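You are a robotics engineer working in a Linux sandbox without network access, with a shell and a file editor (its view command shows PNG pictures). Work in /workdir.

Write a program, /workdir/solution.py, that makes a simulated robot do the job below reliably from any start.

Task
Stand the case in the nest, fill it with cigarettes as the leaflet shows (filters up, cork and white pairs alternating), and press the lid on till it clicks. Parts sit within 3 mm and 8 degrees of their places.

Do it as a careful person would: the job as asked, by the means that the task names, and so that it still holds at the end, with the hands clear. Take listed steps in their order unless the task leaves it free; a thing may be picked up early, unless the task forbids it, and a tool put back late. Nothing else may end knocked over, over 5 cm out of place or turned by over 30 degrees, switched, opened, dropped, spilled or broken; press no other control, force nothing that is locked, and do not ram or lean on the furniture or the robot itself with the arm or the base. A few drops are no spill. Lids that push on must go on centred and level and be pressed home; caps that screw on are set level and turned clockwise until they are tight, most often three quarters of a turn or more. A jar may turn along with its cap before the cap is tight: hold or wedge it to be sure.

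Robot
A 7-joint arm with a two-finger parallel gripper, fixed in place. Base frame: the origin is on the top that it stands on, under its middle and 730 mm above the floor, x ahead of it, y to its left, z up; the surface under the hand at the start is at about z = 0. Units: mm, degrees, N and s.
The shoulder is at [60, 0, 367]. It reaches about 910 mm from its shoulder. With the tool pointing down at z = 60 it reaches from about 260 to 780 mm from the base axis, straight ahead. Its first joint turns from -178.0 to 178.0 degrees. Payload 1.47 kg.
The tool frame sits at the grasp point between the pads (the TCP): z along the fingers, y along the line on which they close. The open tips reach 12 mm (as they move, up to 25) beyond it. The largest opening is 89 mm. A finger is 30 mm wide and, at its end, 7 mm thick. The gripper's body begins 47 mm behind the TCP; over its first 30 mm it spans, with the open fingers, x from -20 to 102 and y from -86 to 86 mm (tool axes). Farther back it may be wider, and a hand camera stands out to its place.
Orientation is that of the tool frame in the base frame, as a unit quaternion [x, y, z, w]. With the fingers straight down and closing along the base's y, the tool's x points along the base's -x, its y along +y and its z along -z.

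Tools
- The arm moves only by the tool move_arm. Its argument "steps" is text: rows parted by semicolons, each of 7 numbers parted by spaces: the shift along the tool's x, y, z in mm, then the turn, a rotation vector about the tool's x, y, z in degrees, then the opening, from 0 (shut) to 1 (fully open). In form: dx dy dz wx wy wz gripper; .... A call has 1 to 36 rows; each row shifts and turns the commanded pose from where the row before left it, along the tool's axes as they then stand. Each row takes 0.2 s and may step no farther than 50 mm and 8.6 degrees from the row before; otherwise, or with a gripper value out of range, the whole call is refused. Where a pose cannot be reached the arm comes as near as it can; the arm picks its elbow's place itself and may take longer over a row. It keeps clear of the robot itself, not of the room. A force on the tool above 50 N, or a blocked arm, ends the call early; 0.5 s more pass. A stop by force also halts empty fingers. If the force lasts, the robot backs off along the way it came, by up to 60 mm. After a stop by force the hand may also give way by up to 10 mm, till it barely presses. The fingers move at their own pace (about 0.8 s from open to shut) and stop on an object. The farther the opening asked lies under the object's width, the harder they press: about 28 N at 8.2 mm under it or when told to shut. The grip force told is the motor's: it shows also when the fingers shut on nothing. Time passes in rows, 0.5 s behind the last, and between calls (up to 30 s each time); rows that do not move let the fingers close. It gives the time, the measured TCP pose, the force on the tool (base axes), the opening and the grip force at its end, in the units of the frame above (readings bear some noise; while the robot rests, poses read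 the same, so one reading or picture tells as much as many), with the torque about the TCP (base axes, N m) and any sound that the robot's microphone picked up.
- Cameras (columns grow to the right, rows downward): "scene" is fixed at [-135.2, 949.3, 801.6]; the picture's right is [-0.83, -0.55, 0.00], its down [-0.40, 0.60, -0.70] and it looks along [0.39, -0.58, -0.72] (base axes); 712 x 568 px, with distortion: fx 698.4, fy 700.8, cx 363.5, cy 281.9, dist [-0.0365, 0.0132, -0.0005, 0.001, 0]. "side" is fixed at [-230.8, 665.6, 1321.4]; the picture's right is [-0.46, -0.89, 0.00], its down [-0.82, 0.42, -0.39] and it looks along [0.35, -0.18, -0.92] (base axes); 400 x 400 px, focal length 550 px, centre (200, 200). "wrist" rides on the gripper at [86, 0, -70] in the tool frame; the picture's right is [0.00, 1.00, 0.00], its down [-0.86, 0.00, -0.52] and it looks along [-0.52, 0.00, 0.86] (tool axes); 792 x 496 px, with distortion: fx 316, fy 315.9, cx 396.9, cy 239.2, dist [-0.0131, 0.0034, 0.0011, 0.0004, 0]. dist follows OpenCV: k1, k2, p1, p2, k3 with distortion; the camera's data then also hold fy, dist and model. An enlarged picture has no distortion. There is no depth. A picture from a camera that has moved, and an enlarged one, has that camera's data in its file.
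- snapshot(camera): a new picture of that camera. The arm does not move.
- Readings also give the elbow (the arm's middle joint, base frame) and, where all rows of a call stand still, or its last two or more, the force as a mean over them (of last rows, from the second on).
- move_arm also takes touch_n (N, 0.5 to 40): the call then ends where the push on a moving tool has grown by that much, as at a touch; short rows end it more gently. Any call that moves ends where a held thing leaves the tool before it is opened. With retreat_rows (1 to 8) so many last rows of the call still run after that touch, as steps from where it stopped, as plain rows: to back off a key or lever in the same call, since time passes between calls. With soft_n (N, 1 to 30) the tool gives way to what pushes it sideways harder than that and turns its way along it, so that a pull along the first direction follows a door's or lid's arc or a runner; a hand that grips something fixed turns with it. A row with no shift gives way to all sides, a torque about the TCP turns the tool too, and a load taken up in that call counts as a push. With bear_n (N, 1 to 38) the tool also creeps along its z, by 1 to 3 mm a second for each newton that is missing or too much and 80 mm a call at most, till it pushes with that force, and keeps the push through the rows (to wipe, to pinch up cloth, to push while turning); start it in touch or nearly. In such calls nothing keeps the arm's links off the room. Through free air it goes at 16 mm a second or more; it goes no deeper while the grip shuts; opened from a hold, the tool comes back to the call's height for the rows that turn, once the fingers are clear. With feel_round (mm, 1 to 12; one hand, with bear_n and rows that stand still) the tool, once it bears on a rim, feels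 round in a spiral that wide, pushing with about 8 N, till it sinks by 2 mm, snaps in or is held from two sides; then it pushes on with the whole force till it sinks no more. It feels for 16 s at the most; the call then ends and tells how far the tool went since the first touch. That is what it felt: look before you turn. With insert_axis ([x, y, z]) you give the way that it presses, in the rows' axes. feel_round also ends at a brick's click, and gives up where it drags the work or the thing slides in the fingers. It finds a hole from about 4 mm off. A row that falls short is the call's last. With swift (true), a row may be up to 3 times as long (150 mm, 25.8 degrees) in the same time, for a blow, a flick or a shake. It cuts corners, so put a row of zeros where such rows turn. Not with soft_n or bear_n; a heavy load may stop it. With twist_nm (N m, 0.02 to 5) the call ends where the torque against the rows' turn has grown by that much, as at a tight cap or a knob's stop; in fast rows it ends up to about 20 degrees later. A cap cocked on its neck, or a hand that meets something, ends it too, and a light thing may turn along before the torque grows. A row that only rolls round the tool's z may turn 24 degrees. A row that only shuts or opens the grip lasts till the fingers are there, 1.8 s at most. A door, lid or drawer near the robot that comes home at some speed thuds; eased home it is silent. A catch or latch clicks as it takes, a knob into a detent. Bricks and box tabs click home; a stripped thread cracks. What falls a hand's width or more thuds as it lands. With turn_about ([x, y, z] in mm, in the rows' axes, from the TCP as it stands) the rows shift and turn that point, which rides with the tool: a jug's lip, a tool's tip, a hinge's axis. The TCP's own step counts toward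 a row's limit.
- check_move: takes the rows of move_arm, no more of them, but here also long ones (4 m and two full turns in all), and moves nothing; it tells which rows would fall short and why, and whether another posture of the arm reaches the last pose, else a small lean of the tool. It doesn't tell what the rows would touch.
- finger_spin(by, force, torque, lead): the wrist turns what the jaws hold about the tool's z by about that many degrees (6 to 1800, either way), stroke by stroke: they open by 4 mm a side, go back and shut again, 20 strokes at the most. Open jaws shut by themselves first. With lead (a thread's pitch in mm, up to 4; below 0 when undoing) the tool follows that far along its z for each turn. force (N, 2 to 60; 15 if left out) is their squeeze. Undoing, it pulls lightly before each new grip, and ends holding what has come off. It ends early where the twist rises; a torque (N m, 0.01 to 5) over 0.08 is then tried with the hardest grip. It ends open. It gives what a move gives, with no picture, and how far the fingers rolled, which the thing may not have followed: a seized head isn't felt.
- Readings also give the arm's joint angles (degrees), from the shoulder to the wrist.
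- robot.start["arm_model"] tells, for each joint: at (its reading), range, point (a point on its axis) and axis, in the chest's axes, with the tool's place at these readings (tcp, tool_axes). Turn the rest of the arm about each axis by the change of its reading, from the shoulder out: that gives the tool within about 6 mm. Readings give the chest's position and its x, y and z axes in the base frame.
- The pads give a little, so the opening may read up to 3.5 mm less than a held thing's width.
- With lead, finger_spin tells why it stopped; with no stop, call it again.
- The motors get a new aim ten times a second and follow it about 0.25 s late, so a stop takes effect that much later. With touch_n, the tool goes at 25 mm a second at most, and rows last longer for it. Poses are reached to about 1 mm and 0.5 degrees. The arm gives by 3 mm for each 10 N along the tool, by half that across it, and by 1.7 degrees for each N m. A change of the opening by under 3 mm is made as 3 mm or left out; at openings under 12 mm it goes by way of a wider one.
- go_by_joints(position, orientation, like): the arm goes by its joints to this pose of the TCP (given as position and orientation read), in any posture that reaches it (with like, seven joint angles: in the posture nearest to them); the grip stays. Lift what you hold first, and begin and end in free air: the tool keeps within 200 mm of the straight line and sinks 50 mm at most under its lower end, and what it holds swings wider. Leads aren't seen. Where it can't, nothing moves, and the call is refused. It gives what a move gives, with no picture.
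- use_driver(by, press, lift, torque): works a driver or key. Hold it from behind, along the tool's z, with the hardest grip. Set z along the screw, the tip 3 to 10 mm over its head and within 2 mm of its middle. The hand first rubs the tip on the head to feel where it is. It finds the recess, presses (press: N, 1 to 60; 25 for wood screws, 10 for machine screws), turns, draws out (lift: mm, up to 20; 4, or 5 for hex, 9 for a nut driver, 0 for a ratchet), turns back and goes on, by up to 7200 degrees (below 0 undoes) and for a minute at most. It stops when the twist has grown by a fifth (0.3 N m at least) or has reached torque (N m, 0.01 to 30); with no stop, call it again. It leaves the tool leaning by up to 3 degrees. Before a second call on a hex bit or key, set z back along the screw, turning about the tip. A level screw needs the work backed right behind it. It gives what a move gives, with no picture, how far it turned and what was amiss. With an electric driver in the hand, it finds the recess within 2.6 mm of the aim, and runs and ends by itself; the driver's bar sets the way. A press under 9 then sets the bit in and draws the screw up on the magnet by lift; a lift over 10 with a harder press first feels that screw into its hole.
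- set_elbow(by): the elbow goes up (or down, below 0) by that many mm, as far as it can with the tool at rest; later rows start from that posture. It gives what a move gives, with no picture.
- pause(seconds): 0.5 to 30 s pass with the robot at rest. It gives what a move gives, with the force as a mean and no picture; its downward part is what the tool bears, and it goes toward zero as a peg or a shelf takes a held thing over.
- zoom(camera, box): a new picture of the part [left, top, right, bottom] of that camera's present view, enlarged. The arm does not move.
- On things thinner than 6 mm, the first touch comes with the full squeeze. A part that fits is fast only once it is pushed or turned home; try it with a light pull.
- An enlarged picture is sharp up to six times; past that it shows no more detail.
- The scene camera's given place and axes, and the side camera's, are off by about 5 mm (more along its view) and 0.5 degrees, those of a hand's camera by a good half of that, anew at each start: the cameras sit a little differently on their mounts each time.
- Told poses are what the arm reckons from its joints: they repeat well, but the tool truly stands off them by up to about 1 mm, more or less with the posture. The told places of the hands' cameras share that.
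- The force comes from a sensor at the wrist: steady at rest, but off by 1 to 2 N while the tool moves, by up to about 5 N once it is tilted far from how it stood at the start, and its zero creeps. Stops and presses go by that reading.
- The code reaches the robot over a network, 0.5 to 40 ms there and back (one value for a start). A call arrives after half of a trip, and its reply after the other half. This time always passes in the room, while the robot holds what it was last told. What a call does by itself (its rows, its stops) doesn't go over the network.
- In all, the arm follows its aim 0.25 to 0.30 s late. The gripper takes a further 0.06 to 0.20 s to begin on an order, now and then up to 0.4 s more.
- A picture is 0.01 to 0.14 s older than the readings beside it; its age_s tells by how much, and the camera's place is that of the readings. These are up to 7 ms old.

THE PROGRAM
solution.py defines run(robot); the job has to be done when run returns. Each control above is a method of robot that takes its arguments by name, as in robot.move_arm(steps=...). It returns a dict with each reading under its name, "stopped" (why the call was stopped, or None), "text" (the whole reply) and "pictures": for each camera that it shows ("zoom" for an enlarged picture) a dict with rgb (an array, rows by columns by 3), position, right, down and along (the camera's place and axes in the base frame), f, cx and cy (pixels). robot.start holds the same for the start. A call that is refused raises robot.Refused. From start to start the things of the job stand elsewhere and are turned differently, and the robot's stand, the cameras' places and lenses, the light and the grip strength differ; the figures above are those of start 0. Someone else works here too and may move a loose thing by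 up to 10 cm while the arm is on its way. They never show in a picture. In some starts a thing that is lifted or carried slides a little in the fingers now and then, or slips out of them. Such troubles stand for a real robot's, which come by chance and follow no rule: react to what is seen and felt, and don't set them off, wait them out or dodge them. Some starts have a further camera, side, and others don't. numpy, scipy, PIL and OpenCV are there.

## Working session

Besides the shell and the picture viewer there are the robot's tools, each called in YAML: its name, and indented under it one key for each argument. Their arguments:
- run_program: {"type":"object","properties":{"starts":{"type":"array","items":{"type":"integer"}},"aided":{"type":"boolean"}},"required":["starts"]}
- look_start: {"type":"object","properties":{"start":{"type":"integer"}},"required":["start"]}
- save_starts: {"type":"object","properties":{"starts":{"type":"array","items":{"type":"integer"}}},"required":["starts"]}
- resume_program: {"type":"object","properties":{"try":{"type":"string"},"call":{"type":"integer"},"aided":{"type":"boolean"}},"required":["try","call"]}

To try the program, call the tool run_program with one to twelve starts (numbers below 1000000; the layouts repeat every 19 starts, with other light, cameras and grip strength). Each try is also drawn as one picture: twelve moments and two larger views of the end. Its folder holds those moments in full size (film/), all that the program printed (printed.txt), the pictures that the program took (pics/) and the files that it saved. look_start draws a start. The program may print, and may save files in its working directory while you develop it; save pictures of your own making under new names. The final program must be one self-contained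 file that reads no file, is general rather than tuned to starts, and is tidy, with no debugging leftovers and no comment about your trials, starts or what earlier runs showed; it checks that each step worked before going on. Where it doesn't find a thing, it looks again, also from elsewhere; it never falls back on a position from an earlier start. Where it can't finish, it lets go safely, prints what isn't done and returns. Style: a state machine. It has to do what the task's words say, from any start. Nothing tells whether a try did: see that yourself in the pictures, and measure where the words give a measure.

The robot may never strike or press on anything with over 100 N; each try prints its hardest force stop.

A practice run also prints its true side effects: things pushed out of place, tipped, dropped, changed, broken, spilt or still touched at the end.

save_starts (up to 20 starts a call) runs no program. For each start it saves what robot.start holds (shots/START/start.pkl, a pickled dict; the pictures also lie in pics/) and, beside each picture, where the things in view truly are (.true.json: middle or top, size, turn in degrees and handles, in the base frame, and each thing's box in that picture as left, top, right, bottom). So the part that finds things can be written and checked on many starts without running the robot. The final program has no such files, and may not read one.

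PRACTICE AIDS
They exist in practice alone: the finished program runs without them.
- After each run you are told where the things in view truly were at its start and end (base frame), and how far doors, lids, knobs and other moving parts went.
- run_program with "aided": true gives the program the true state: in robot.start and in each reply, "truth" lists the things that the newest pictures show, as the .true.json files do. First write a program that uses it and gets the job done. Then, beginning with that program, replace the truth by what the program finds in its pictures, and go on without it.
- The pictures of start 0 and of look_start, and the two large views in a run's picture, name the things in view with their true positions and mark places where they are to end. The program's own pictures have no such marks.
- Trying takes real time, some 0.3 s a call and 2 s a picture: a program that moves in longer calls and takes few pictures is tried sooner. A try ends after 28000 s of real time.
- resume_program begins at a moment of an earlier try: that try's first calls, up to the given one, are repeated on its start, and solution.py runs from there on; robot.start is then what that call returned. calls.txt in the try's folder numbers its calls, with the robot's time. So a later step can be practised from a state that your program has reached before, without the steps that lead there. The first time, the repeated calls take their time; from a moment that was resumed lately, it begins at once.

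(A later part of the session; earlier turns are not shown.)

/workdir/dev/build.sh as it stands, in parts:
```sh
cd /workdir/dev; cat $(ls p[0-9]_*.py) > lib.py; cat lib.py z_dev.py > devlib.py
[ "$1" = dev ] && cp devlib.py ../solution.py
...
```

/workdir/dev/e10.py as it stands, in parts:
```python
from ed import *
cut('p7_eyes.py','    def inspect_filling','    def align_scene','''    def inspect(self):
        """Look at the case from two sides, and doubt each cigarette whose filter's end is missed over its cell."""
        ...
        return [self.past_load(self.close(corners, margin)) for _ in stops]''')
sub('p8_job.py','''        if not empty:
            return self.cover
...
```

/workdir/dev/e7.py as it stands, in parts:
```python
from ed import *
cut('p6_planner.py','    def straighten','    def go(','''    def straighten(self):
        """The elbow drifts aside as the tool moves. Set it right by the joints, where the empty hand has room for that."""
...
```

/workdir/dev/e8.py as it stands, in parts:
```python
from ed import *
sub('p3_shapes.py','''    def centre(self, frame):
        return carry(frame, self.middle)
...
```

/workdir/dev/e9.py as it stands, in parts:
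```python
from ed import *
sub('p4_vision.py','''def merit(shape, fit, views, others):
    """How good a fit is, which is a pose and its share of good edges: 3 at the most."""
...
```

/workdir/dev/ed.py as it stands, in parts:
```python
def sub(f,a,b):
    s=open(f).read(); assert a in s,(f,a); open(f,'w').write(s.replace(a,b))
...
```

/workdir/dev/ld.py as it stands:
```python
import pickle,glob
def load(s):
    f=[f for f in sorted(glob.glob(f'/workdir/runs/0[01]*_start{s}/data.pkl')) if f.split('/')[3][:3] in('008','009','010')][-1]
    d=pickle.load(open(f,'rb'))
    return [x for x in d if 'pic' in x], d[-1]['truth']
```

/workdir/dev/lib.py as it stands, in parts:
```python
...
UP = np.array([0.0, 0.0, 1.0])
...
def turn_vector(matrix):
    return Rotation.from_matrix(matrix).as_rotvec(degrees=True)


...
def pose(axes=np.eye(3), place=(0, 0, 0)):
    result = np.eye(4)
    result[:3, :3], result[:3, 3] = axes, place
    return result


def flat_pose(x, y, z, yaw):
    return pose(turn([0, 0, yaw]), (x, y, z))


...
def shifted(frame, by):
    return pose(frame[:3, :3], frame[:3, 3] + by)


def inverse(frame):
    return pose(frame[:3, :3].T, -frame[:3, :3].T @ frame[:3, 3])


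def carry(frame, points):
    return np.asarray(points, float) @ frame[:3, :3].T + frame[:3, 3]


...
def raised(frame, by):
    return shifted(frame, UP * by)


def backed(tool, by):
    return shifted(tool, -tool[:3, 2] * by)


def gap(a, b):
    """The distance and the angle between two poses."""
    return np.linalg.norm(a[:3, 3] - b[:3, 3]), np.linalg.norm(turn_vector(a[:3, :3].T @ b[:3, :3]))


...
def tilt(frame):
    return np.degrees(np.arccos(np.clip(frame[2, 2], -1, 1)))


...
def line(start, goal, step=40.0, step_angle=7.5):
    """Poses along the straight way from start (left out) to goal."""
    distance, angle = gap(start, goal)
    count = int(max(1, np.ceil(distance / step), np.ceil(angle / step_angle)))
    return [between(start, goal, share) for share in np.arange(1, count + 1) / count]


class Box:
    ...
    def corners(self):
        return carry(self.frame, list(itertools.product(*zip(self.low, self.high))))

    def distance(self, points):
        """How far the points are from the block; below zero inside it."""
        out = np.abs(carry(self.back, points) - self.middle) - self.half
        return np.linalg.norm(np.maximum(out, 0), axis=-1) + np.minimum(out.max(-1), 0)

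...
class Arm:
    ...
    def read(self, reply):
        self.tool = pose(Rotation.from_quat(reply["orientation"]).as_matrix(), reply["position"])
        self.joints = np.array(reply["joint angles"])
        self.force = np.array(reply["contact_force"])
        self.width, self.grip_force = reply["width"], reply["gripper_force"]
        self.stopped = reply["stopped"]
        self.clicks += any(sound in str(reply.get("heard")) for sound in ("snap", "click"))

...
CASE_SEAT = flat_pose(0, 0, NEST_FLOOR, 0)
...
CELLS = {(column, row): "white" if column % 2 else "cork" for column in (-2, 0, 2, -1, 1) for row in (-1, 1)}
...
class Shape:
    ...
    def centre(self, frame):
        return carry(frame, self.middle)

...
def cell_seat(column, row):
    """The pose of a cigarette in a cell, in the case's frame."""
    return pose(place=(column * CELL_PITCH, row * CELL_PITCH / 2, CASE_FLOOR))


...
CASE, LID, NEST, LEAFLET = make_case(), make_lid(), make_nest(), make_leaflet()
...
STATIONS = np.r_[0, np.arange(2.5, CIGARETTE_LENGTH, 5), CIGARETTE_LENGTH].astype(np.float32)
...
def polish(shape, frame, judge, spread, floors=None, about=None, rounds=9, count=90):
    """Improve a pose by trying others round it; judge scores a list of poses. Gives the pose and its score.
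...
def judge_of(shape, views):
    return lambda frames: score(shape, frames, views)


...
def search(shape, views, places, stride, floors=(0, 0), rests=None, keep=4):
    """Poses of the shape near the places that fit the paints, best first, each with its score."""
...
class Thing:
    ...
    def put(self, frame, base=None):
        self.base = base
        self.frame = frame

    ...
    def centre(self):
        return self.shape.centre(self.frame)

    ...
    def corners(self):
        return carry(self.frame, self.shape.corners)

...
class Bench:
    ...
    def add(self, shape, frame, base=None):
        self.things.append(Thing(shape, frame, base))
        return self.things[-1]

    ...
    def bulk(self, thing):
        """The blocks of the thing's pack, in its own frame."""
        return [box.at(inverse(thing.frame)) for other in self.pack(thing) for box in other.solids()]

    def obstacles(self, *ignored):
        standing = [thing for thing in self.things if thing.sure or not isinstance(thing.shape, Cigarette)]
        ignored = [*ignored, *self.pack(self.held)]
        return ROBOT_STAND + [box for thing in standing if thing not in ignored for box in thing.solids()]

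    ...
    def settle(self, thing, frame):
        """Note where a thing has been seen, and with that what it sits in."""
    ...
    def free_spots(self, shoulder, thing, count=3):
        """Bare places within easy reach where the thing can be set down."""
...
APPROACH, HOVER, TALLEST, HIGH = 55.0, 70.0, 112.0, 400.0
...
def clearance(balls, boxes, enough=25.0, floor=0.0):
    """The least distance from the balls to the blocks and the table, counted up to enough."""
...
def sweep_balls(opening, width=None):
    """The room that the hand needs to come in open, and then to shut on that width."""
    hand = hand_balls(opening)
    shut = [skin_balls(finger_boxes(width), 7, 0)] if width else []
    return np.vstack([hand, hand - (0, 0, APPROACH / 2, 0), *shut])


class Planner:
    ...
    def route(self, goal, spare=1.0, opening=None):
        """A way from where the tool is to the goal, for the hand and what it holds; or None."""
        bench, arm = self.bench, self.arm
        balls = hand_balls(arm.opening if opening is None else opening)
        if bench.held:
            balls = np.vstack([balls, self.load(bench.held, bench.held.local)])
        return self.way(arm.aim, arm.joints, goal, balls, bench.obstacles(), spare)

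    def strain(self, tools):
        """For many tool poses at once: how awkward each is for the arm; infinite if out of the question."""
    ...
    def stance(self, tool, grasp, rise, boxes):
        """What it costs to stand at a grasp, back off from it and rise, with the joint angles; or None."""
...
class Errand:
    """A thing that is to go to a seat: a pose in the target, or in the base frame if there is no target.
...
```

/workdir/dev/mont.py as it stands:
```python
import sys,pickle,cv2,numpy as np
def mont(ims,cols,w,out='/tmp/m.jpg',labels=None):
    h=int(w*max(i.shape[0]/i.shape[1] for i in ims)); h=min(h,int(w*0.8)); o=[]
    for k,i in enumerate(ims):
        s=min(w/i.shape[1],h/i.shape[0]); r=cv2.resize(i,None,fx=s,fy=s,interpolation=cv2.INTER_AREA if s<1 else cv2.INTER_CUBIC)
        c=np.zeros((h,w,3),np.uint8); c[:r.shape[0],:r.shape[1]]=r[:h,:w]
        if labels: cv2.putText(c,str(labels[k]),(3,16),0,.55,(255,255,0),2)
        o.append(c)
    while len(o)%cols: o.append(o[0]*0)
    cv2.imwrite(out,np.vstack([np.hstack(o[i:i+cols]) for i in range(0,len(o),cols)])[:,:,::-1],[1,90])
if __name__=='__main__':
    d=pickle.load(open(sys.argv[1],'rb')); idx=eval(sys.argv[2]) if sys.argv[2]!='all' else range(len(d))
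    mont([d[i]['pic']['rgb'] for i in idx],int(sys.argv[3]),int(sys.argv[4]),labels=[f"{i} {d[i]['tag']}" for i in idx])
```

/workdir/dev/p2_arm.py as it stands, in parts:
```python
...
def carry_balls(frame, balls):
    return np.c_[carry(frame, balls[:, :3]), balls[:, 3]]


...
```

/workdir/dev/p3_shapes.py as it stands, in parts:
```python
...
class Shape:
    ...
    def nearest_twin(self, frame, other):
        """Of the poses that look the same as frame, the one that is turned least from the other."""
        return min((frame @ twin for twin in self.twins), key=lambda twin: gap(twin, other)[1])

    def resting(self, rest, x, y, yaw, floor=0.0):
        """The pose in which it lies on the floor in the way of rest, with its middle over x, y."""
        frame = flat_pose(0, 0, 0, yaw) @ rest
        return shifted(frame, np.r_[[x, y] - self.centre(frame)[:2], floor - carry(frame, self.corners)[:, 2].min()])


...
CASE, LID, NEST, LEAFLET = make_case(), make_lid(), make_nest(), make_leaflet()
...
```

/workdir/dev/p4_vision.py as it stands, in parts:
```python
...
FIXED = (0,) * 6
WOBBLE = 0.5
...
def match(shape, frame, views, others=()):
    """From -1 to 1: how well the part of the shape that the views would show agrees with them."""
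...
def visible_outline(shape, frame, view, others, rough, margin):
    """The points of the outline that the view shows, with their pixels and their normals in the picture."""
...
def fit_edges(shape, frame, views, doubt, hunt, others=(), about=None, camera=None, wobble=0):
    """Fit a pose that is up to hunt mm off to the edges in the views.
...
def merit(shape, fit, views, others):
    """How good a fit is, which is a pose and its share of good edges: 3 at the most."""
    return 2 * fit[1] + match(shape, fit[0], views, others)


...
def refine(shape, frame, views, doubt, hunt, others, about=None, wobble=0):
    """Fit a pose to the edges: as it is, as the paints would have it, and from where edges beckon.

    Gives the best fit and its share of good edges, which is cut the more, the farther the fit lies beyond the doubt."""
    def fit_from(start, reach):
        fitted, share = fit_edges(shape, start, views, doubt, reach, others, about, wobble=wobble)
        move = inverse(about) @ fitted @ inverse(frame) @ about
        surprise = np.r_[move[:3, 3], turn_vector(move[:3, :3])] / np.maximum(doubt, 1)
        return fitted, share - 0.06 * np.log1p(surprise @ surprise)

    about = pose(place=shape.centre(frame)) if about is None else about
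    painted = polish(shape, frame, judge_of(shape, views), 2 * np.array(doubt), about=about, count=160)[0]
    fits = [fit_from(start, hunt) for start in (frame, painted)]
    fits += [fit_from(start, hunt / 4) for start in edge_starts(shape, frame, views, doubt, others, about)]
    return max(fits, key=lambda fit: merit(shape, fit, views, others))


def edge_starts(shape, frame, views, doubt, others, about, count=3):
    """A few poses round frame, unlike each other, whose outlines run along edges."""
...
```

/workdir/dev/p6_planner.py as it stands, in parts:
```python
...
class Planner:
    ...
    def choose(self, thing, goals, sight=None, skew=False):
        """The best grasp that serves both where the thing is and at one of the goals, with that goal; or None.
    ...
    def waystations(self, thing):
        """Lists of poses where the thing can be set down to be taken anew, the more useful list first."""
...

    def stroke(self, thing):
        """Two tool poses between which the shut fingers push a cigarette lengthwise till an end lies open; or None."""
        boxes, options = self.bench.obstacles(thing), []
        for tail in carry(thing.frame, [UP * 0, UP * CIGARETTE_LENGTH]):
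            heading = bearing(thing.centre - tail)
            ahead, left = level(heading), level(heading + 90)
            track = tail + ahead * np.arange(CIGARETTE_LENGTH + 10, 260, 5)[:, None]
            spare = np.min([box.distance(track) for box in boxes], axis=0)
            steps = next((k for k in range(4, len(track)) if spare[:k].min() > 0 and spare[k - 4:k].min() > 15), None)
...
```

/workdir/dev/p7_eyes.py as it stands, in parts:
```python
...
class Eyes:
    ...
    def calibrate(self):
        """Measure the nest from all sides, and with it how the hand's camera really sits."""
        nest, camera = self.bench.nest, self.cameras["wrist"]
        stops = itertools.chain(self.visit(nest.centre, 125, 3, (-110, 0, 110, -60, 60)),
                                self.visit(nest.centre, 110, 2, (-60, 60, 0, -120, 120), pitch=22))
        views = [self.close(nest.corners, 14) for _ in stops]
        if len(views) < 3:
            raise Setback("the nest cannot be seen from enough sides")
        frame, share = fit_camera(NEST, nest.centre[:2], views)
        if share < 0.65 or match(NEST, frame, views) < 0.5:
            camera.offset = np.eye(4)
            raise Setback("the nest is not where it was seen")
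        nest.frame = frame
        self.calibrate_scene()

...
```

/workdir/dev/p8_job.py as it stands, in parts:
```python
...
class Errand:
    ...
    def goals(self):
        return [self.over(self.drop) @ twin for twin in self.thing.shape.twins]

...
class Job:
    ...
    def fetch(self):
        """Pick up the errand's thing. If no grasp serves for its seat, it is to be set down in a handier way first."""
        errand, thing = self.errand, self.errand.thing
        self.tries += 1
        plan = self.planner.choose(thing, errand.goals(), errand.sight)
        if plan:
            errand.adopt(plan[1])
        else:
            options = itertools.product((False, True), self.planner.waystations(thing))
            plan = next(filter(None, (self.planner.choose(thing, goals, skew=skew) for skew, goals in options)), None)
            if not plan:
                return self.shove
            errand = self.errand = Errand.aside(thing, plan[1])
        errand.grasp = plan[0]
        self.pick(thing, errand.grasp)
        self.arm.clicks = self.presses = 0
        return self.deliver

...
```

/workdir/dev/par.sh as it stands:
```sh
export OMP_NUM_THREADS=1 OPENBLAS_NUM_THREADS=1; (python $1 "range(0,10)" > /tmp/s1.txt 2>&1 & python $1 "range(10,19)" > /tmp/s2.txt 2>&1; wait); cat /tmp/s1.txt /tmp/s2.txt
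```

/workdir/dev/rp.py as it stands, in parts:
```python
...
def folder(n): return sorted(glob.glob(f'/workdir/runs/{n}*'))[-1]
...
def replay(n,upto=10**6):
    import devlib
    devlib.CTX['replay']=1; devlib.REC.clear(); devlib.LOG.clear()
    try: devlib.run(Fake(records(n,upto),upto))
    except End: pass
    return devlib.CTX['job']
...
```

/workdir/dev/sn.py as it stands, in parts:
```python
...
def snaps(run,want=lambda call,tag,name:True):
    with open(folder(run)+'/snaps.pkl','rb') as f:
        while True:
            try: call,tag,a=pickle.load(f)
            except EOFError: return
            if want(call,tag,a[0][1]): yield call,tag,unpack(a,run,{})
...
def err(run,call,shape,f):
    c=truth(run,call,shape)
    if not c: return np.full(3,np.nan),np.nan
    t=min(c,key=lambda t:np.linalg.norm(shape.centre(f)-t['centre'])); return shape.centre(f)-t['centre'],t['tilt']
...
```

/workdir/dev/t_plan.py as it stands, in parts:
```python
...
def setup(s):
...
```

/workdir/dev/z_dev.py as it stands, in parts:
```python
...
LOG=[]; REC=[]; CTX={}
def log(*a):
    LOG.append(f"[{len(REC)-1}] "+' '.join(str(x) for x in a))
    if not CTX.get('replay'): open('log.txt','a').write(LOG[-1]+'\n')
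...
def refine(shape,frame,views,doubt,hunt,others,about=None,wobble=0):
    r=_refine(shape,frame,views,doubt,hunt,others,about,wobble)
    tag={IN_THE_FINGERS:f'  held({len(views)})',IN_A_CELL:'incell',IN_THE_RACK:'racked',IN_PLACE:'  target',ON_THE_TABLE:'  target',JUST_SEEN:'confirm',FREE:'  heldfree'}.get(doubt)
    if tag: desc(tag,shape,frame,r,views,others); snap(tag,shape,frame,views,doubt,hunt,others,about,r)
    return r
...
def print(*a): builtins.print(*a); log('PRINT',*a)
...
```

```bash
cd /workdir/dev && mkdir -p v17 && cp p[0-9]_*.py v17/ && cat > /tmp/e.py <<'E'
import sys; sys.path.insert(0,'/workdir/dev')
from ed import sub
sub('p7_eyes.py','''        if share < 0.65 or match(NEST, frame, views) < 0.5:
''','''        singly = [merit(NEST, fit_edges(NEST, frame, [view], FIXED, 1, wobble=WOBBLE), [view], ()) for view in views]
        if share < 0.65 or min(singly) < 1.5:
''')
sub('p4_vision.py','''        return fitted, share - 0.06 * np.log1p(surprise @ surprise)

''','''        return fitted, share - 0.06 * np.log1p(surprise @ surprise)

    def shown(guess):
        return 1 + sum(len(visible_outline(shape, guess, view, others, False, 0)[0]) for view in views)

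    def worth(fit):
        """A pose that hides much of the outline fits too easily."""
        return merit(shape, fit, views, others) + min(0, shown(fit[0]) / shown(frame) - 0.8)

''')
sub('p4_vision.py','''for start in edge_starts(shape, frame, views, doubt, others, about)]
    return max(fits, key=lambda fit: merit(shape, fit, views, others))
''','''for start in edge_starts(shape, frame, views, doubt, others, about)]
    return max(fits, key=worth)
''')
sub('p3_shapes.py','''    def resting(self, rest''','''    def alike(self, frame, other):
        """Whether two poses are about the same."""
        return gap(frame, other)[0] < 2 * self.radius + 30 and np.less(
            gap(self.nearest_twin(frame, other), other), (30, 15)).all()

    def resting(self, rest''')
sub('p6_planner.py','''    def stroke(self, thing):''','''    def leads_on(self, thing, place, goals):
        """Whether the thing could be taken from that place to one of the goals."""
        frame, base = thing.frame, thing.base
        thing.put(place)
        plan = self.choose(thing, goals)
        thing.put(frame, base)
        return plan is not None

    def detour(self, thing, goals):
        """A grasp and a waystation, if possible one from which the thing gets nearer to the goals; or None."""
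        stopgap, lists = None, self.waystations(thing)
        for skew, (rank, places) in itertools.product((False, True), enumerate(lists)):
            useless = thing.frame
            for _ in range(10):
                places = [place for place in places if not thing.shape.alike(place, useless)]
                plan = places and self.choose(thing, places, skew=skew)
                if not plan:
                    break
                if self.leads_on(thing, plan[1], sum(lists[:rank], goals)):
                    return plan
                stopgap, useless = stopgap or plan, plan[1]
        return stopgap

    def stroke(self, thing):''')
sub('p8_job.py','''            options = itertools.product((False, True), self.planner.waystations(thing))
            plan = next(filter(None, (self.planner.choose(thing, goals, skew=skew) for skew, goals in options)), None)
''','''            plan = self.planner.detour(thing, errand.goals())
''')
E
python /tmp/e.py; sh build.sh dev; cat > t_x5.py <<'E'
import rp,devlib,time,sys
for run,upto in eval(sys.argv[1]):
    t=time.time(); job=rp.replay(run,upto)
    print(run,round(time.time()-t)); print('\n'.join(l[:140] for l in devlib.LOG[-14:]))
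E
python t_x5.py "[('042_start65556',268)]" | grep -v "^Done\|^calls"
```

```text
DIVERGED at 102 move_arm zoom
042_start65556 42
[80]   scene case q0.95
[80]   held(2) cork cigarette [536.   80.5 183.3] tilt 0.3 moved [-0.2  0.4  0.7] 0.5deg q0.88 m0.60 err [-0.   0.5  1.3] tilt 0
[83]   target case [556.2  97.1  50.2] tilt 0.0 moved [ 1.2 -1.1  0.2] 0.1deg q0.70 m0.83 err [1.2 0.1 0.2] tilt 0
[84]   scene case q0.94
[84]   held(2) cork cigarette [537.4  81.5 144.7] tilt 0.4 moved [1.5 0.2 0.9] 0.1deg q0.78 m0.65 err [1.4 0.5 1.7] tilt 0
[86]   REPLY move_arm stopped in row 22: touch [535.4, 80.1, 125.0] | None [0.3, 0.3, 0.4] 7.6
[87] lowered cork cigarette [537.5  80.6  19.9] [0.2 0.3 0.2]
[90] incell cork cigarette [532.8  80.4  66.7] tilt 0.4 moved [-3.6  0.3 -1.5] 0.4deg q0.84 m0.90 err [-1.2  0.4 -1.3] tilt 0
[90] choose cork cigarette 24 w8/24 skew 0 lean 0/0 head 25/10 to [546.7  72.9  59.2] 0.0s
[92] racked cork cigarette [649.3 222.2  61.2] tilt 0.0 moved [-1.9 -1.   0. ] 0.0deg q0.94 m0.76 err [-0.7  0.2  0.2] tilt 0
[95] grip True 22.1 7.6
[99]   target case [556.7  98.3  50.4] tilt 0.0 moved [0.5 1.2 0.4] 0.1deg q0.68 m0.85 err [1.7 1.3 0.4] tilt 0
[100]   scene case q0.94
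[100]   held(2) cork cigarette [548.9  73.6 183.3] tilt 0.3 moved [2.1 0.2 1.1] 0.7deg q0.77 m0.50 err [1.9 0.6 1.3] tilt 0
```

```bash
cd /workdir/dev && cat > t_x6.py <<'E'
import rp,devlib,time,sys,re
run,upto=sys.argv[1],int(sys.argv[2])
job=rp.replay(run,upto)
old=open(rp.folder(run)+'/log.txt').read().split('\n'); n=0
for a,b in zip(old,devlib.LOG):
    f=lambda s:re.sub(r'\d+\.\ds','',s)
    if f(a)!=f(b):
        print('OLD',a[:150]); print('NEW',b[:150]); n+=1
        if n>3: break
E
python t_x6.py 042_start65556 100
```

```text
calls 101 cpu 41 mem 326
OLD [37] idstand white stand [336.3 -55.6  23.2] tilt 0.1 moved [-0.6 -1.6  0.2] 0.2deg q0.72 m0.93 err [0.3 0.4 0.2] tilt 0
NEW [37] idstand white stand [336.3 -55.7  23.2] tilt 0.1 moved [-0.6 -1.6  0.2] 0.2deg q0.72 m0.93 err [0.3 0.3 0.2] tilt 0
OLD [43] identify lid [ 368.9 -162.1   26.7] tilt 97.3 moved [-1.9 -1.7  4. ] 5.7deg q0.97 m1.01 err [ 0.9 -0.1  2.7] tilt 98
NEW [43] identify lid [ 369.  -162.1   26.7] tilt 97.3 moved [-1.9 -1.7  4. ] 5.7deg q0.97 m1.01 err [ 1.  -0.1  2.7] tilt 98
OLD [47] identify case [506.8  -8.4  24. ] tilt 83.3 moved [-0.4 -2.8  3.6] 2.3deg q0.68 m0.89 err [0.8 0.6 1. ] tilt 81
NEW [47] identify case [506.7  -8.4  24. ] tilt 83.2 moved [-0.5 -2.8  3.6] 2.4deg q0.67 m0.89 err [0.7 0.6 1. ] tilt 81
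OLD [49] confirm case [506.8  -8.6  23.5] tilt 81.6 moved [ 0.1 -0.2 -0.5] 1.7deg q0.88 m0.77 err [0.8 0.4 0.5] tilt 81
NEW [49] confirm case [506.8  -8.7  23.5] tilt 81.7 moved [ 0.  -0.3 -0.5] 1.5deg q0.89 m0.76 err [0.8 0.3 0.5] tilt 81
```

```bash
cd /workdir/dev && cat > t_x7.py <<'E'
import glob,sys,pickle
from sn import *
n=0
for d in sorted(glob.glob('/workdir/runs/0[34]*_*/snaps.pkl'))[::-1][int(sys.argv[1])::2]:
    run=d.split('/')[-2]
    if run[:3] not in('042','033'): continue
    for call,tag,a in snaps(run,lambda c,t,n:t in('incell','confirm','heldfree') or (t.startswith('held') and 'cig' not in n) or (t in('target','racked') and c%3==0)):
        shape,frame,views,doubt,hunt,others,about,r=a
        about = pose(place=shape.centre(frame)) if about is None else about
        painted = polish(shape, frame, judge_of(shape, views), 2 * np.array(doubt), about=about, count=160)[0]
        H=[]; shown=lambda f:1+sum(len(visible_outline(shape,f,v,others,False,0)[0]) for v in views)
        for st,h in [(frame,hunt),(painted,hunt)]+[(s,hunt/4) for s in edge_starts(shape, frame, views, doubt, others, about)]:
            f,q=fit_edges(shape,st,views,doubt,h,others,about,wobble=WOBBLE/2*tag.startswith('held'))
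            move = inverse(about) @ f @ inverse(frame) @ about
            su = np.r_[move[:3, 3], turn_vector(move[:3, :3])] / np.maximum(doubt, 1)
            H.append((2*(q-0.06*np.log1p(su@su))+match(shape,f,views,others),min(0,shown(f)/shown(frame)-.8),*err(run,call,shape,f)[0]))
        H=np.array(H); i,j=H[:,0].argmax(),(H[:,0]+H[:,1]).argmax(); n+=1
        if i!=j: print(run,call,tag,shape.name,H[i],H[j],flush=True)
print(n)
E
export OMP_NUM_THREADS=1 OPENBLAS_NUM_THREADS=1; time (python t_x7.py 0 & python t_x7.py 1; wait)
```

```text
033_start48276 169 incell cork cigarette [ 2.5 -0.1  1.   0.8 -1.5] [2.5 0.  1.  0.6 0.2]
033_start44659 167 incell cork cigarette [ 2.5 -0.1 -2.7 -1.2 -2.3] [ 2.5  0.   0.7 -0.2  0.9]
347
384
real	2m1.600s
user	3m51.037s
sys	0m2.590s
```

```bash
cd /workdir/dev && cat t_lying.py; cat t_plan.py | head -50; ls -la bench49.pkl
```

```text
"""random lying cigarettes on a saved bench: can they be taken or shoved?"""
import sys,pickle,time,types
from lib import *
np.set_printoptions(linewidth=200,precision=0,suppress=True)
D=pickle.load(open('bench49.pkl','rb')); SH={s.name:s for s in (CASE,LID,NEST,LEAFLET,*STANDS.values(),*CIGARETTES.values())}
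b=Bench()
for n,f,s,base in D['things']: t=b.add(SH[n],f); t.sure=s
for t,(n,f,s,base) in zip(b.things,D['things']):
    if base is not None: t.put(f,b.things[base])
b.leaflet,b.nest,b.case,b.lid=[next(t for t in b.things if t.shape is s) for s in (LEAFLET,NEST,CASE,LID)]
b.stands=[t for t in b.things if 'stand' in t.shape.name]; b.cigarettes=[t for t in b.things if 'cig' in t.shape.name]
b.ground=Ground.__new__(Ground); b.ground.__dict__=D['ground']
arm=Arm(types.SimpleNamespace(start=D['start'])); arm.aim=arm.tool=D['aim']; arm.joints=D['joints']; p=Planner(arm,b); th=b.things[D['th']]
def plan():
    e=Errand(th,b.case,cell_seat(-1,-1),[114,76],54,drop=41)
    r=p.choose(th,e.goals())
    if r: return f'direct lean{180-tilt(th.frame@r[0].tool):.0f}/{180-tilt(r[1]@r[0].held):.0f}'
    for k,g in enumerate(p.waystations(th)):
        r=p.choose(th,g)
        if r: return f'way{k}'
    r=p.stroke(th)
    if not r: return 'NONE'
    th.frame=shifted(th.frame,(r[1]-r[0])[:3,3]*0.9); return f'shove{gap(*r)[0]:.0f} '+plan()
t0=time.time(); print(plan(),time.time()-t0)
rnd=np.random.default_rng(int(sys.argv[1]))
for n in range(int(sys.argv[2])):
    t=b.stands[n%3] if n%3<2 else b.nest; box=t.solids()[rnd.integers(min(2,len(t.solids())))]; ax=rnd.integers(2); sd=rnd.choice([-1,1])
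    c=box.middle.copy(); c[ax]+=sd*(box.half[ax]+4.3); c[1-ax]+=rnd.uniform(-1,1)*box.half[1-ax]; c[2]=box.low[2]+4; c=carry(box.frame,c)
    d=box.frame[:3,1-ax]*rnd.choice([-1,1]); f=pose(turn([0,0,bearing(d)])@turn([0,90,0]),c-50*d)
    if min(x.distance(carry(f,STATIONS[:,None]*UP)).min() for x in b.obstacles(th))<3.5: continue
    th.put(f); t0=time.time()
    try: r=plan()
    except RecursionError: r='LOOP'
    print(t.shape.name,c,r,f'{time.time()-t0:.0f}s',flush=True)
"""planner on true and randomised layouts: python t_plan.py first last nrandom"""
import sys,pickle,time,types,collections
from lib import *
from ld import load
np.set_printoptions(precision=0,suppress=True,linewidth=200)
class FG:
    ticks=np.arange(-950,951,10.); grid=np.stack(np.meshgrid(ticks,ticks,[0.],indexing='ij'),-1)[:,:,0]
    def __init__(s,c): s.bare=np.maximum(0,330-np.linalg.norm(s.grid-c,axis=-1))
    def depth(s,p): return 0
def setup(s):
    _,t=load(s); st=pickle.load(open(f'/workdir/shots/{s}/start.pkl','rb'))
    arm=types.SimpleNamespace(kinematics=Kinematics(st)); b=Bench(); P=Planner(arm,b)
    az=bearing(t['packing nest']['centre']); arm.aim=pose(hand_axes(az),level(az)*480+UP*250); arm.joints=arm.kinematics.plain_posture(arm.aim)
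    fp=lambda n:flat_pose(*t[n]['centre'][:2],0,t[n]['yaw'])
    b.nest=b.add(NEST,fp('packing nest'))
    if 'case leaflet' in t: b.leaflet=b.add(LEAFLET,fp('case leaflet')@pose(place=(0,-96,0)))
    b.stands=[b.add(STANDS[k],fp(k+' tip stand')) for k in STANDS if k+' tip stand' in t]
    b.cigarettes=[b.add(CIGARETTES[x.shape.kind],x.frame@sl,x) for x in b.stands for sl in x.shape.slots]
    b.ground=FG(b.nest.centre*(1,1,0)); return t,b,P
def rand_pose(b,shape,near,rng,upright):
    for _ in range(500):
        xy=near[:2]+rng.uniform(-70,70,2); rest=shape.rests[0 if upright else 1]
        on=[x for x in b.stands if x.solids()[0].distance(np.r_[xy,5])<15]
        f=shape.resting(rest,*xy,rng.uniform(0,360),11.1 if on else 0)
        sk=carry_balls(f,skin_balls(shape.boxes,7,0)); bx=[x for x in b.obstacles() if not any(x.high[2]==11 and x.half[0]==105 for _ in [0])]
        if clearance(sk,bx,floor=-9)>8 and 225<np.hypot(*xy)<800: return f
def solve(P,thing,goal,sight=None):
    steps=[]
    for k in range(3):
        p=P.choose(thing,[goal@tw for tw in thing.shape.twins],sight)
        if p: thing.frame=p[1]; return steps+[p]
        for skew,goals in itertools.product((False,True),P.waystations(thing)):
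            p=P.choose(thing,goals,skew=skew)
            if p: break
        if not p: return None
        thing.frame=p[1]; steps.append(p)
if __name__=='__main__':
  if len(sys.argv)>4:
    for sh in (CASE,LID): sh.grasps=[g for g in sh.grasps if g.tool is g.held]
  C=collections.Counter()
  for s in range(int(sys.argv[1]),int(sys.argv[2])):
    rng=np.random.default_rng(s); out=[]
    for k in range(int(sys.argv[3])+1):
        t,b,P=setup(s); t0=time.time()
        def true(shape,n):
            x=t[n]; return shape.resting(shape.rests[x['tilt']>45],*x['centre'][:2],x['yaw']+180*rng.integers(2),min(11.1,x['foot_top_z'][0]+(11 if 5<x['tilt']<85 else 0)))
        b.case=b.add(CASE,true(CASE,'cigarette case') if not k else rand_pose(b,CASE,np.array(t['cigarette case']['centre']),rng,rng.random()<.65))
        b.lid=b.add(LID,true(LID,'case lid') if not k else rand_pose(b,LID,np.array(t['case lid']['centre']),rng,False))
        c0,l0=(b.case.centre,tilt(b.case.frame),bearing(b.case.frame[:3,0])),(b.lid.centre,bearing(b.lid.frame[:3,2]))
        r=solve(P,b.case,b.nest.frame@CASE_SEAT); b.case.frame=b.nest.frame@CASE_SEAT; tc=time.time()-t0
-rw-r--r-- 1 agent agent 1174770 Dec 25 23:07 bench49.pkl
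```

```bash
cd /workdir/dev && cat > t_det.py <<'E'
import sys,time,collections
from t_plan import *
def old(P,thing,goals):
    options = itertools.product((False, True), P.waystations(thing))
    return next(filter(None, (P.choose(thing, g, skew=skew) for skew, g in options)), None)
def chain(b,P,th,f,goals,policy,rng):
    th.put(f); out=''
    for k in range(6):
        if P.choose(th,goals): return out+'D'
        p=policy(P,th,goals)
        if p:
            c=th.shape.centre(p[1]); j=pose(place=c+np.r_[rng.normal(0,1,2),0])@flat_pose(0,0,0,rng.normal(0,2))@pose(place=-c)
            racked=tilt(p[1])<45 and isinstance(th.shape,Cigarette)
            b.settle(th,p[1] if racked else j@p[1]); out+='r' if racked else 'w'; continue
        r=isinstance(th.shape,Cigarette) and P.stroke(th)
        if not r: return out+'X'
        th.frame=shifted(th.frame,(r[1]-r[0])[:3,3]*0.9); out+='s'
    return out+'LOOP'
C=collections.Counter()
for s in eval(sys.argv[1]):
    rng=np.random.default_rng(s); t,b,P=setup(s)
    if b.leaflet is None or len(b.stands)<2: continue
    b.case=b.add(CASE,b.nest.frame@CASE_SEAT,b.nest); x=t['case lid']
    b.lid=b.add(LID,LID.resting(LID.rests[1],*x['centre'][:2],x['yaw']))
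    res=[]
    for k in range(6):
        th=b.cigarettes[rng.integers(len(b.cigarettes))]; f0,base=th.frame,th.base
        for _ in range(200):
            a=rng.random(); xy=(a*f0[:2,3]+(1-a)*b.nest.centre[:2])+rng.normal(0,60,2)
            f=th.shape.resting(th.shape.rests[0],*xy,rng.uniform(0,360))
            if min(x.distance(carry(f,STATIONS[:,None]*UP)).min() for x in b.obstacles(th))>4: break
        goals=Errand(th,b.case,cell_seat(*list(CELLS)[rng.integers(10)]),[114,76],54,drop=41).goals()
        o=chain(b,P,th,f,goals,old,np.random.default_rng(k)); t0=time.time()
        n=chain(b,P,th,f,goals,lambda P,t,g:P.detour(t,g),np.random.default_rng(k)) if o!='D' else o
        res.append(f'{o}>{n}'+(f'({time.time()-t0:.0f}s)' if time.time()-t0>6 else '')); th.put(f0,base)
    print(s,*res,flush=True)
E
time sh par.sh t_det.py
```

```text
0 D>D D>D X>X D>D D>D X>X
1 D>D wwwD>wD D>D ssX>ssX(13s) wwD>wD D>D
2 X>X D>D D>D D>D D>D D>D
3 X>X X>X(7s) D>D wwD>wD D>D D>D
4 D>D D>D wD>wD wD>wD D>D D>D
5 wwwwwD>wD D>D D>D wwwD>wD X>X(6s) wwD>wD
6 D>D wD>wD D>D ssssssLOOP>ssssssLOOP(20s) D>D sX>sX(10s)
7 sX>sX(10s) X>X wwwwD>wD D>D X>X wD>wD
8 wD>wD wD>wD D>D wwD>wD X>X D>D
9 D>D sX>sX(9s) D>D X>X D>D D>D
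10 wD>wD sD>sD D>D D>D D>D wD>wD
11 D>D ssX>ssX(26s) D>D wwD>wD(8s) X>X(7s) wwD>wD
12 D>D wD>wD D>D wwwD>wD X>X(12s) wD>wD
13 ssD>ssD ssssssLOOP>ssssssLOOP(9s) D>D wD>wD sX>sX(7s) sD>sD
14 D>D D>D D>D wD>wD D>D D>D
15 sD>sD D>D D>D X>X wD>wD wD>wD
16 X>X D>D wwD>wD D>D D>D wwD>wD
17 wD>wD wD>wD wD>wD swwD>swD X>X X>X
18 D>D D>D wD>wD D>D ssX>ssX(12s) wD>wD
real	5m21.078s
user	10m19.905s
sys	0m0.240s
```

```bash
cd /workdir/dev && cat > t_det2.py <<'E'
import sys,time,collections,pickle
from t_plan import *
from mont import mont
import cv2
def plot(b,th,fs):
    im=np.full((420,420,3),255,np.uint8); c=th.centre[:2]
    px=lambda p:np.int32(np.c_[210-(p[:,1]-c[1])*0.7,210-(p[:,0]-c[0])*0.7])
    for box in b.obstacles(th):
        cv2.polylines(im,[cv2.convexHull(px(box.corners()))],True,(0,0,0),1)
    cv2.circle(im,tuple(px(np.array([[60,0.]]))[0].tolist()),5,(0,0,255),-1)
    for f in fs:
        p=px(carry(f,np.array([UP*0,UP*70,UP*100]))).tolist(); cv2.line(im,p[0],p[1],(255,0,0),3); cv2.line(im,p[1],p[2],(255,160,0),3)
    return im
ims=[];labs=[];keep=[]
want={0:(2,5),1:(3,),2:(0,),3:(0,1),5:(4,),6:(3,5),7:(0,1,4),8:(4,),9:(1,3),11:(1,4),12:(4,),13:(1,4),15:(3,),16:(0,),17:(4,5),18:(4,)}
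for s in want:
    rng=np.random.default_rng(s); t,b,P=setup(s)
    b.case=b.add(CASE,b.nest.frame@CASE_SEAT,b.nest); x=t['case lid']
    b.lid=b.add(LID,LID.resting(LID.rests[1],*x['centre'][:2],x['yaw']))
    for k in range(6):
        th=b.cigarettes[rng.integers(len(b.cigarettes))]; f0,base=th.frame,th.base
        for _ in range(200):
            a=rng.random(); xy=(a*f0[:2,3]+(1-a)*b.nest.centre[:2])+rng.normal(0,60,2)
            f=th.shape.resting(th.shape.rests[0],*xy,rng.uniform(0,360))
            if min(x.distance(carry(f,STATIONS[:,None]*UP)).min() for x in b.obstacles(th))>4: break
        rng.integers(10)
        if k in want[s]:
            th.put(f); ims.append(plot(b,th,[f])); labs.append(f'{s}.{k} r{np.hypot(*xy):.0f}'); th.put(f0,base)
mont(ims,7,270,labels=labs)
E
python t_det2.py
```

```text
(no output)
```

View /tmp/m.jpg

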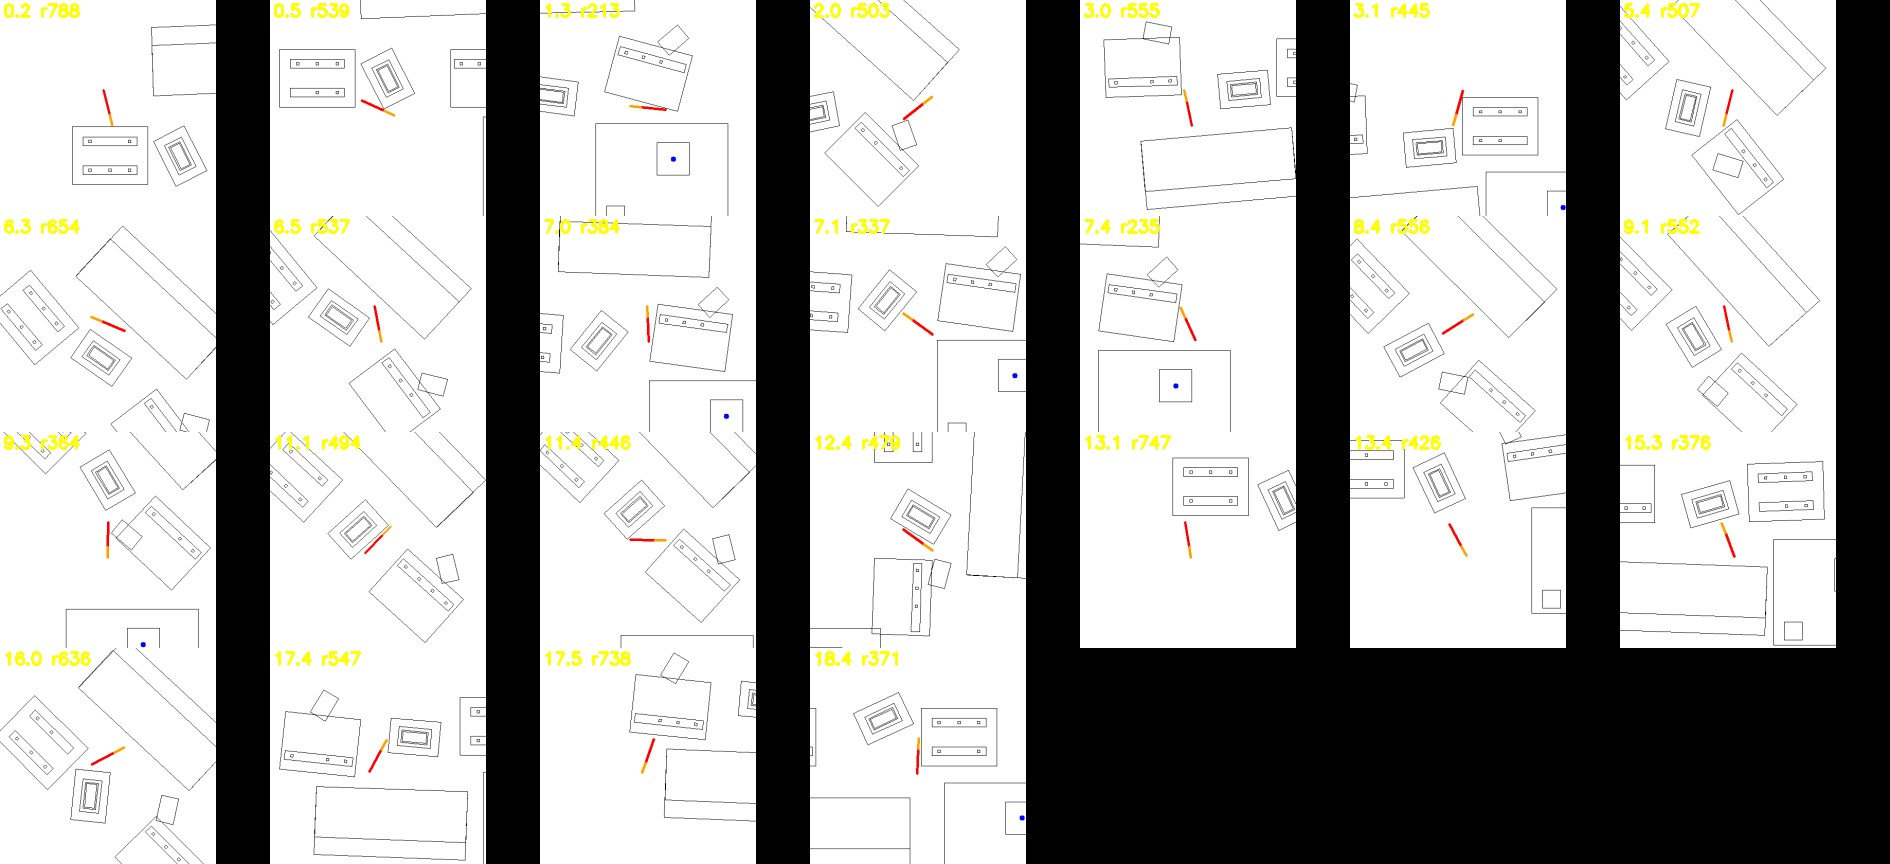

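```bash
cd /workdir/dev && cat > t_det3.py <<'E'
import sys,time,collections,pickle
from t_plan import *
want={0:(2,5),1:(3,),2:(0,),3:(0,1),5:(4,),6:(3,5),7:(0,1,4),8:(4,),9:(1,3),11:(1,4),12:(4,),13:(1,4),15:(3,),16:(0,),17:(4,5),18:(4,)}
for s in want:
    rng=np.random.default_rng(s); t,b,P=setup(s)
    b.case=b.add(CASE,b.nest.frame@CASE_SEAT,b.nest); x=t['case lid']
    b.lid=b.add(LID,LID.resting(LID.rests[1],*x['centre'][:2],x['yaw']))
    for k in range(6):
        th=b.cigarettes[rng.integers(len(b.cigarettes))]; f0,base=th.frame,th.base
        for _ in range(200):
            a=rng.random(); xy=(a*f0[:2,3]+(1-a)*b.nest.centre[:2])+rng.normal(0,60,2)
            f=th.shape.resting(th.shape.rests[0],*xy,rng.uniform(0,360))
            if min(x.distance(carry(f,STATIONS[:,None]*UP)).min() for x in b.obstacles(th))>4: break
        rng.integers(10)
        if k in want[s]:
            out=[]
            for dz in (0,0.5):
                th.put(raised(f,dz)); boxes=b.obstacles(th); bulk=b.bulk(th); n=[0,0,0,0]
                for g in th.shape.grasps:
                    tool=th.frame@g.tool
                    if P.strain(tool)==np.inf: continue
                    n[0]+=1
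                    if clearance(carry_balls(tool, sweep_balls(g.opening, g.width)),boxes,enough=10)<=0.6: continue
                    n[1]+=1
                    if not P.stance(tool,g,th.rise,boxes): continue
                    n[2]+=1
                    n[3]+=bool(P.route(backed(tool, APPROACH), opening=g.opening))
                out.append(n)
            print(s,k,round(np.hypot(*xy)),out,len(b.free_spots(P.kinematics.shoulder,th)),flush=True); th.put(f0,base)
E
time python t_det3.py; sed -n 1,208p p2_arm.py | grep -n "def \|^[A-Z]" 
```

```text
0 2 788 [[327, 0, 0, 0], [327, 4, 0, 0]] 3
0 5 539 [[548, 1, 0, 0], [548, 13, 6, 6]] 3
1 3 213 [[637, 0, 0, 0], [633, 0, 0, 0]] 3
2 0 503 [[648, 2, 0, 0], [648, 14, 10, 10]] 3
3 0 555 [[614, 0, 0, 0], [614, 20, 20, 20]] 3
3 1 445 [[778, 0, 0, 0], [778, 5, 5, 5]] 3
5 4 507 [[647, 0, 0, 0], [647, 22, 22, 22]] 3
6 3 654 [[550, 0, 0, 0], [550, 28, 28, 28]] 3
6 5 537 [[594, 0, 0, 0], [594, 26, 18, 18]] 3
7 0 384 [[716, 2, 0, 0], [716, 8, 4, 4]] 3
7 1 337 [[676, 0, 0, 0], [676, 0, 0, 0]] 3
7 4 235 [[651, 0, 0, 0], [651, 5, 0, 0]] 3
8 4 556 [[684, 0, 0, 0], [684, 20, 20, 20]] 3
9 1 552 [[570, 0, 0, 0], [570, 21, 12, 12]] 3
9 3 364 [[680, 2, 0, 0], [680, 21, 17, 17]] 3
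11 1 494 [[761, 0, 0, 0], [762, 0, 0, 0]] 3
11 4 446 [[778, 0, 0, 0], [778, 8, 8, 8]] 3
12 4 479 [[778, 0, 0, 0], [778, 0, 0, 0]] 3
13 1 747 [[353, 8, 0, 0], [353, 38, 0, 0]] 3
13 4 426 [[766, 8, 0, 0], [766, 50, 34, 34]] 3
15 3 376 [[754, 0, 0, 0], [754, 13, 13, 13]] 3
16 0 636 [[581, 0, 0, 0], [585, 20, 20, 20]] 3
17 4 547 [[634, 0, 0, 0], [634, 18, 18, 18]] 3
17 5 738 [[363, 0, 0, 0], [363, 10, 0, 0]] 3
18 4 371 [[756, 0, 0, 0], [756, 6, 6, 6]] 3
3:FULL_OPENING = 88.9
4:CAMERA_MOUNT = pose(np.array([[0, 1, 0], [-0.8566, 0, -0.516], [-0.516, 0, 0.8566]]).T, (86.3, 0, -70.2))
5:ROBOT_STAND = [Box((-135, -152, 0), (158, 215, 101)), block(90, 90, 100, 400, at=(60, 0)),
7:HAND_BODY = [Box((-21, -52, -78), (21, 52, -47)), Box((-30, -52, -110), (30, 52, -78)),
10:EASY_LOW = np.array([-170, -110, -170, 33, -115, -70, -168])
11:EASY_HIGH = np.array([170, 112, 170, 178, 115, 150, 168])
14:def finger_reach(opening):
19:def finger_boxes(opening):
26:def hand_boxes(opening):
30:def skin_balls(boxes, spacing, radius):
36:def carry_balls(frame, balls):
41:def hand_balls(opening):
48:    def __init__(self, start):
56:    def forward(self, joints):
66:    def solve(self, goal, joints, rounds=8):
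78:    def plain_posture(self, goal):
84:    def links(self, joints):
91:    def upper_arm(self, joints):
95:    def swing(self, start, goal):
97:        def polar(frame):
103:        def part_way(s):
117:    def __init__(self, robot):
126:    def frame(self):
131:    def empty(self):
135:    def read(self, reply):
143:    def rows(self, poses):
151:    def follow(self, poses, **options):
173:    def check_hold(self, wait):
181:    def move(self, goal, step=25.0, **options):
185:    def slide(self, by, step=25.0, **options):
188:    def open_to(self, opening):
192:    def grip(self, width, squeeze, slack):
198:    def rest(self, seconds=0.5):
201:    def untwist(self, goal, like):
real	0m53.258s
user	0m53.367s
sys	0m0.080s
```

```bash
cd /workdir/runs && for f in 0[234]*/log.txt; do python - "$f" <<'E'
import sys,re
L=open(sys.argv[1]).read().split('\n')
for i,l in enumerate(L):
    if 'slipped out' in l and 'PRINT' in l and not any('DELIB' in x for x in L[max(0,i-2):i]):
        ch=[x for x in L[:i] if ' choose ' in x and 'NONE' not in x][-1]
        nx=[x for x in L[i:] if ' choose ' in x][:1]
        rep=[x for x in L[max(0,i-2):i] if 'REPLY' in x]
        pos=re.search(r'\[[-\d., ]+,[-\d., ]+\]',rep[-1]).group() if rep else ''
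        idn=[x for x in L[i:] if ' confirm ' in x or ' racked ' in x][:1]
        print(sys.argv[1][:-8],l.split()[0],l.split()[2],' '.join(ch.split()[2:3]),pos,re.sub(r' moved.*','',idn[0]) if idn else '', 'NONE' if nx and 'NONE' in nx[0] else '')
E
done; ls -d 0[234]*/log.txt | wc -l
```

```text
021_start49 [201] deliver: white [505.8, 191.5, 252.5]  NONE
022_start59 [247] deliver: white [449.4, 41.1, 289.6] [263] confirm white cigarette [532.8  -0.9   4.4] tilt 90.4 
022_start60 [228] deliver: white [216.3, 384.6, 286.8] [244] confirm white cigarette [226.3 421.2  61.5] tilt 28.0 
024_start79 [177] deliver: cork [234.5, 347.8, 253.4] [193] confirm cork cigarette [298.7 364.   22.2] tilt 69.0 
024_start80 [273] deliver: lid [288.3, 343.6, 190.9] [291] confirm lid [422.6 298.4  24.6] tilt 0.2 
024_start90 [117] deliver: cork [316.2, 424.9, 238.9] [124] confirm cork cigarette [321.4 425.4  66.1] tilt 6.7 
024_start90 [221] deliver: cork [307.3, 406.5, 275.7] [260] confirm cork cigarette [ -0.7 601.9   4.1] tilt 90.3 NONE
026_start95 [218] deliver: white [326.0, 286.9, 289.9] [234] confirm white cigarette [383.7 187.1   3.3] tilt 90.0 
027_start107 [64] recover: case [483.9, -187.3, 212.4] [84] confirm case [ 445.1 -109.3   18.3] tilt 89.6 
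027_start107 [197] deliver: cork [606.7, -227.6, 289.4] [204] confirm cork cigarette [ 606.1 -212.4   18.1] tilt 105.5 NONE
027_start107 [318] deliver: cork [557.6, -289.9, 290.5] [334] confirm cork cigarette [ 570.  -322.7    5.5] tilt 91.5 
028_start113 [142] deliver: cork [352.5, 284.9, 288.9] [153] confirm cork cigarette [364.2 282.2  16.6] tilt 88.7 
028_start113 [307] deliver: white [325.5, 512.3, 288.5] [318] confirm white cigarette [325.9 521.5  10. ] tilt 96.9 NONE
028_start113 [398] deliver: lid [549.4, 67.2, 190.1] [414] confirm lid [524.   32.3  17.8] tilt 90.0 
030_start4750 [281] deliver: lid [329.5, 234.5, 190.3] [297] confirm lid [371.9  99.8  25.5] tilt 81.5 
031_start23456 [57] deliver: case [509.3, 111.1, 189.8] [73] confirm case [472.6  50.3  49. ] tilt 2.4 
031_start25007 [286] deliver: lid [475.5, 473.0, 189.8] [302] confirm lid [389.  537.9  29.3] tilt 20.2 
032_start33456 [201] deliver: cork [686.1, 262.3, 289.4] [248] confirm cork cigarette [697.6 267.2  50.6] tilt 89.4 
032_start34567 [119] deliver: cork [582.3, 155.7, 239.8] [137] confirm cork cigarette [551.  197.9  10.1] tilt 97.0 
032_start34567 [303] deliver: lid [426.9, 316.4, 90.4] [321] confirm lid [363.  354.8  17.7] tilt 90.0 
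033_start40528 [61] deliver: case [239.7, 334.8, 190.3] [79] confirm case [276.6 211.7  43.3] tilt 80.8 
033_start47248 [126] fetch: cork [303.7, 620.1, 168.1] [133] racked cork cigarette [303.5 619.   60.4] tilt 0.1 
033_start47248 [237] deliver: white [345.8, 274.3, 290.5] [248] confirm white cigarette [339.2 224.3  62. ] tilt 0.2 
033_start47248 [341] deliver: lid [202.8, 354.0, 190.1] [357] confirm lid [195.6 234.2  29.2] tilt 90.1 
039_start50013 [59] deliver: case [468.7, -22.7, 239.9] [75] confirm case [537.2  25.8  18.1] tilt 90.2 NONE
039_start53097 [280] deliver: lid [307.8, -30.8, 350.3] [300] confirm lid [194.  142.5  18.4] tilt 89.1 NONE
040_start55559 [98] fetch: cork [243.0, 173.6, 167.7] [107] racked cork cigarette [244.4 174.2  61.7] tilt 0.2 
040_start56587 [297] fetch: lid  [315] confirm lid [480.2 306.3  19.1] tilt 87.8 
040_start58643 [137] fetch: cork [688.5, 259.2, 166.8] [144] racked cork cigarette [693.4 260.   61.6] tilt 0.2 
041_start60699 [55] deliver: case [227.3, 472.0, 216.9] [71] confirm case [276.4 389.3  19.1] tilt 89.7 
041_start60699 [77] deliver: case [267.1, 405.6, 240.3] [93] confirm case [168.3 344.   18.4] tilt 90.0 NONE
041_start61727 [251] deliver: white [262.4, 373.0, 281.8] [267] confirm white cigarette [339.1 391.5   3.7] tilt 90.0 
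041_start63269 [76] deliver: cork [327.9, 270.9, 240.0] [92] confirm cork cigarette [301.5 272.7  15.4] tilt 90.2 
042_start65556 [332] deliver: white [425.9, 217.5, 46.3] [348] confirm white cigarette [481.  146.    4.5] tilt 90.5 NONE
042_start66071 [319] fetch: white [337.7, -112.4, 167.9] [326] racked white cigarette [ 337.8 -110.9   61.4] tilt 0.4 
142
```

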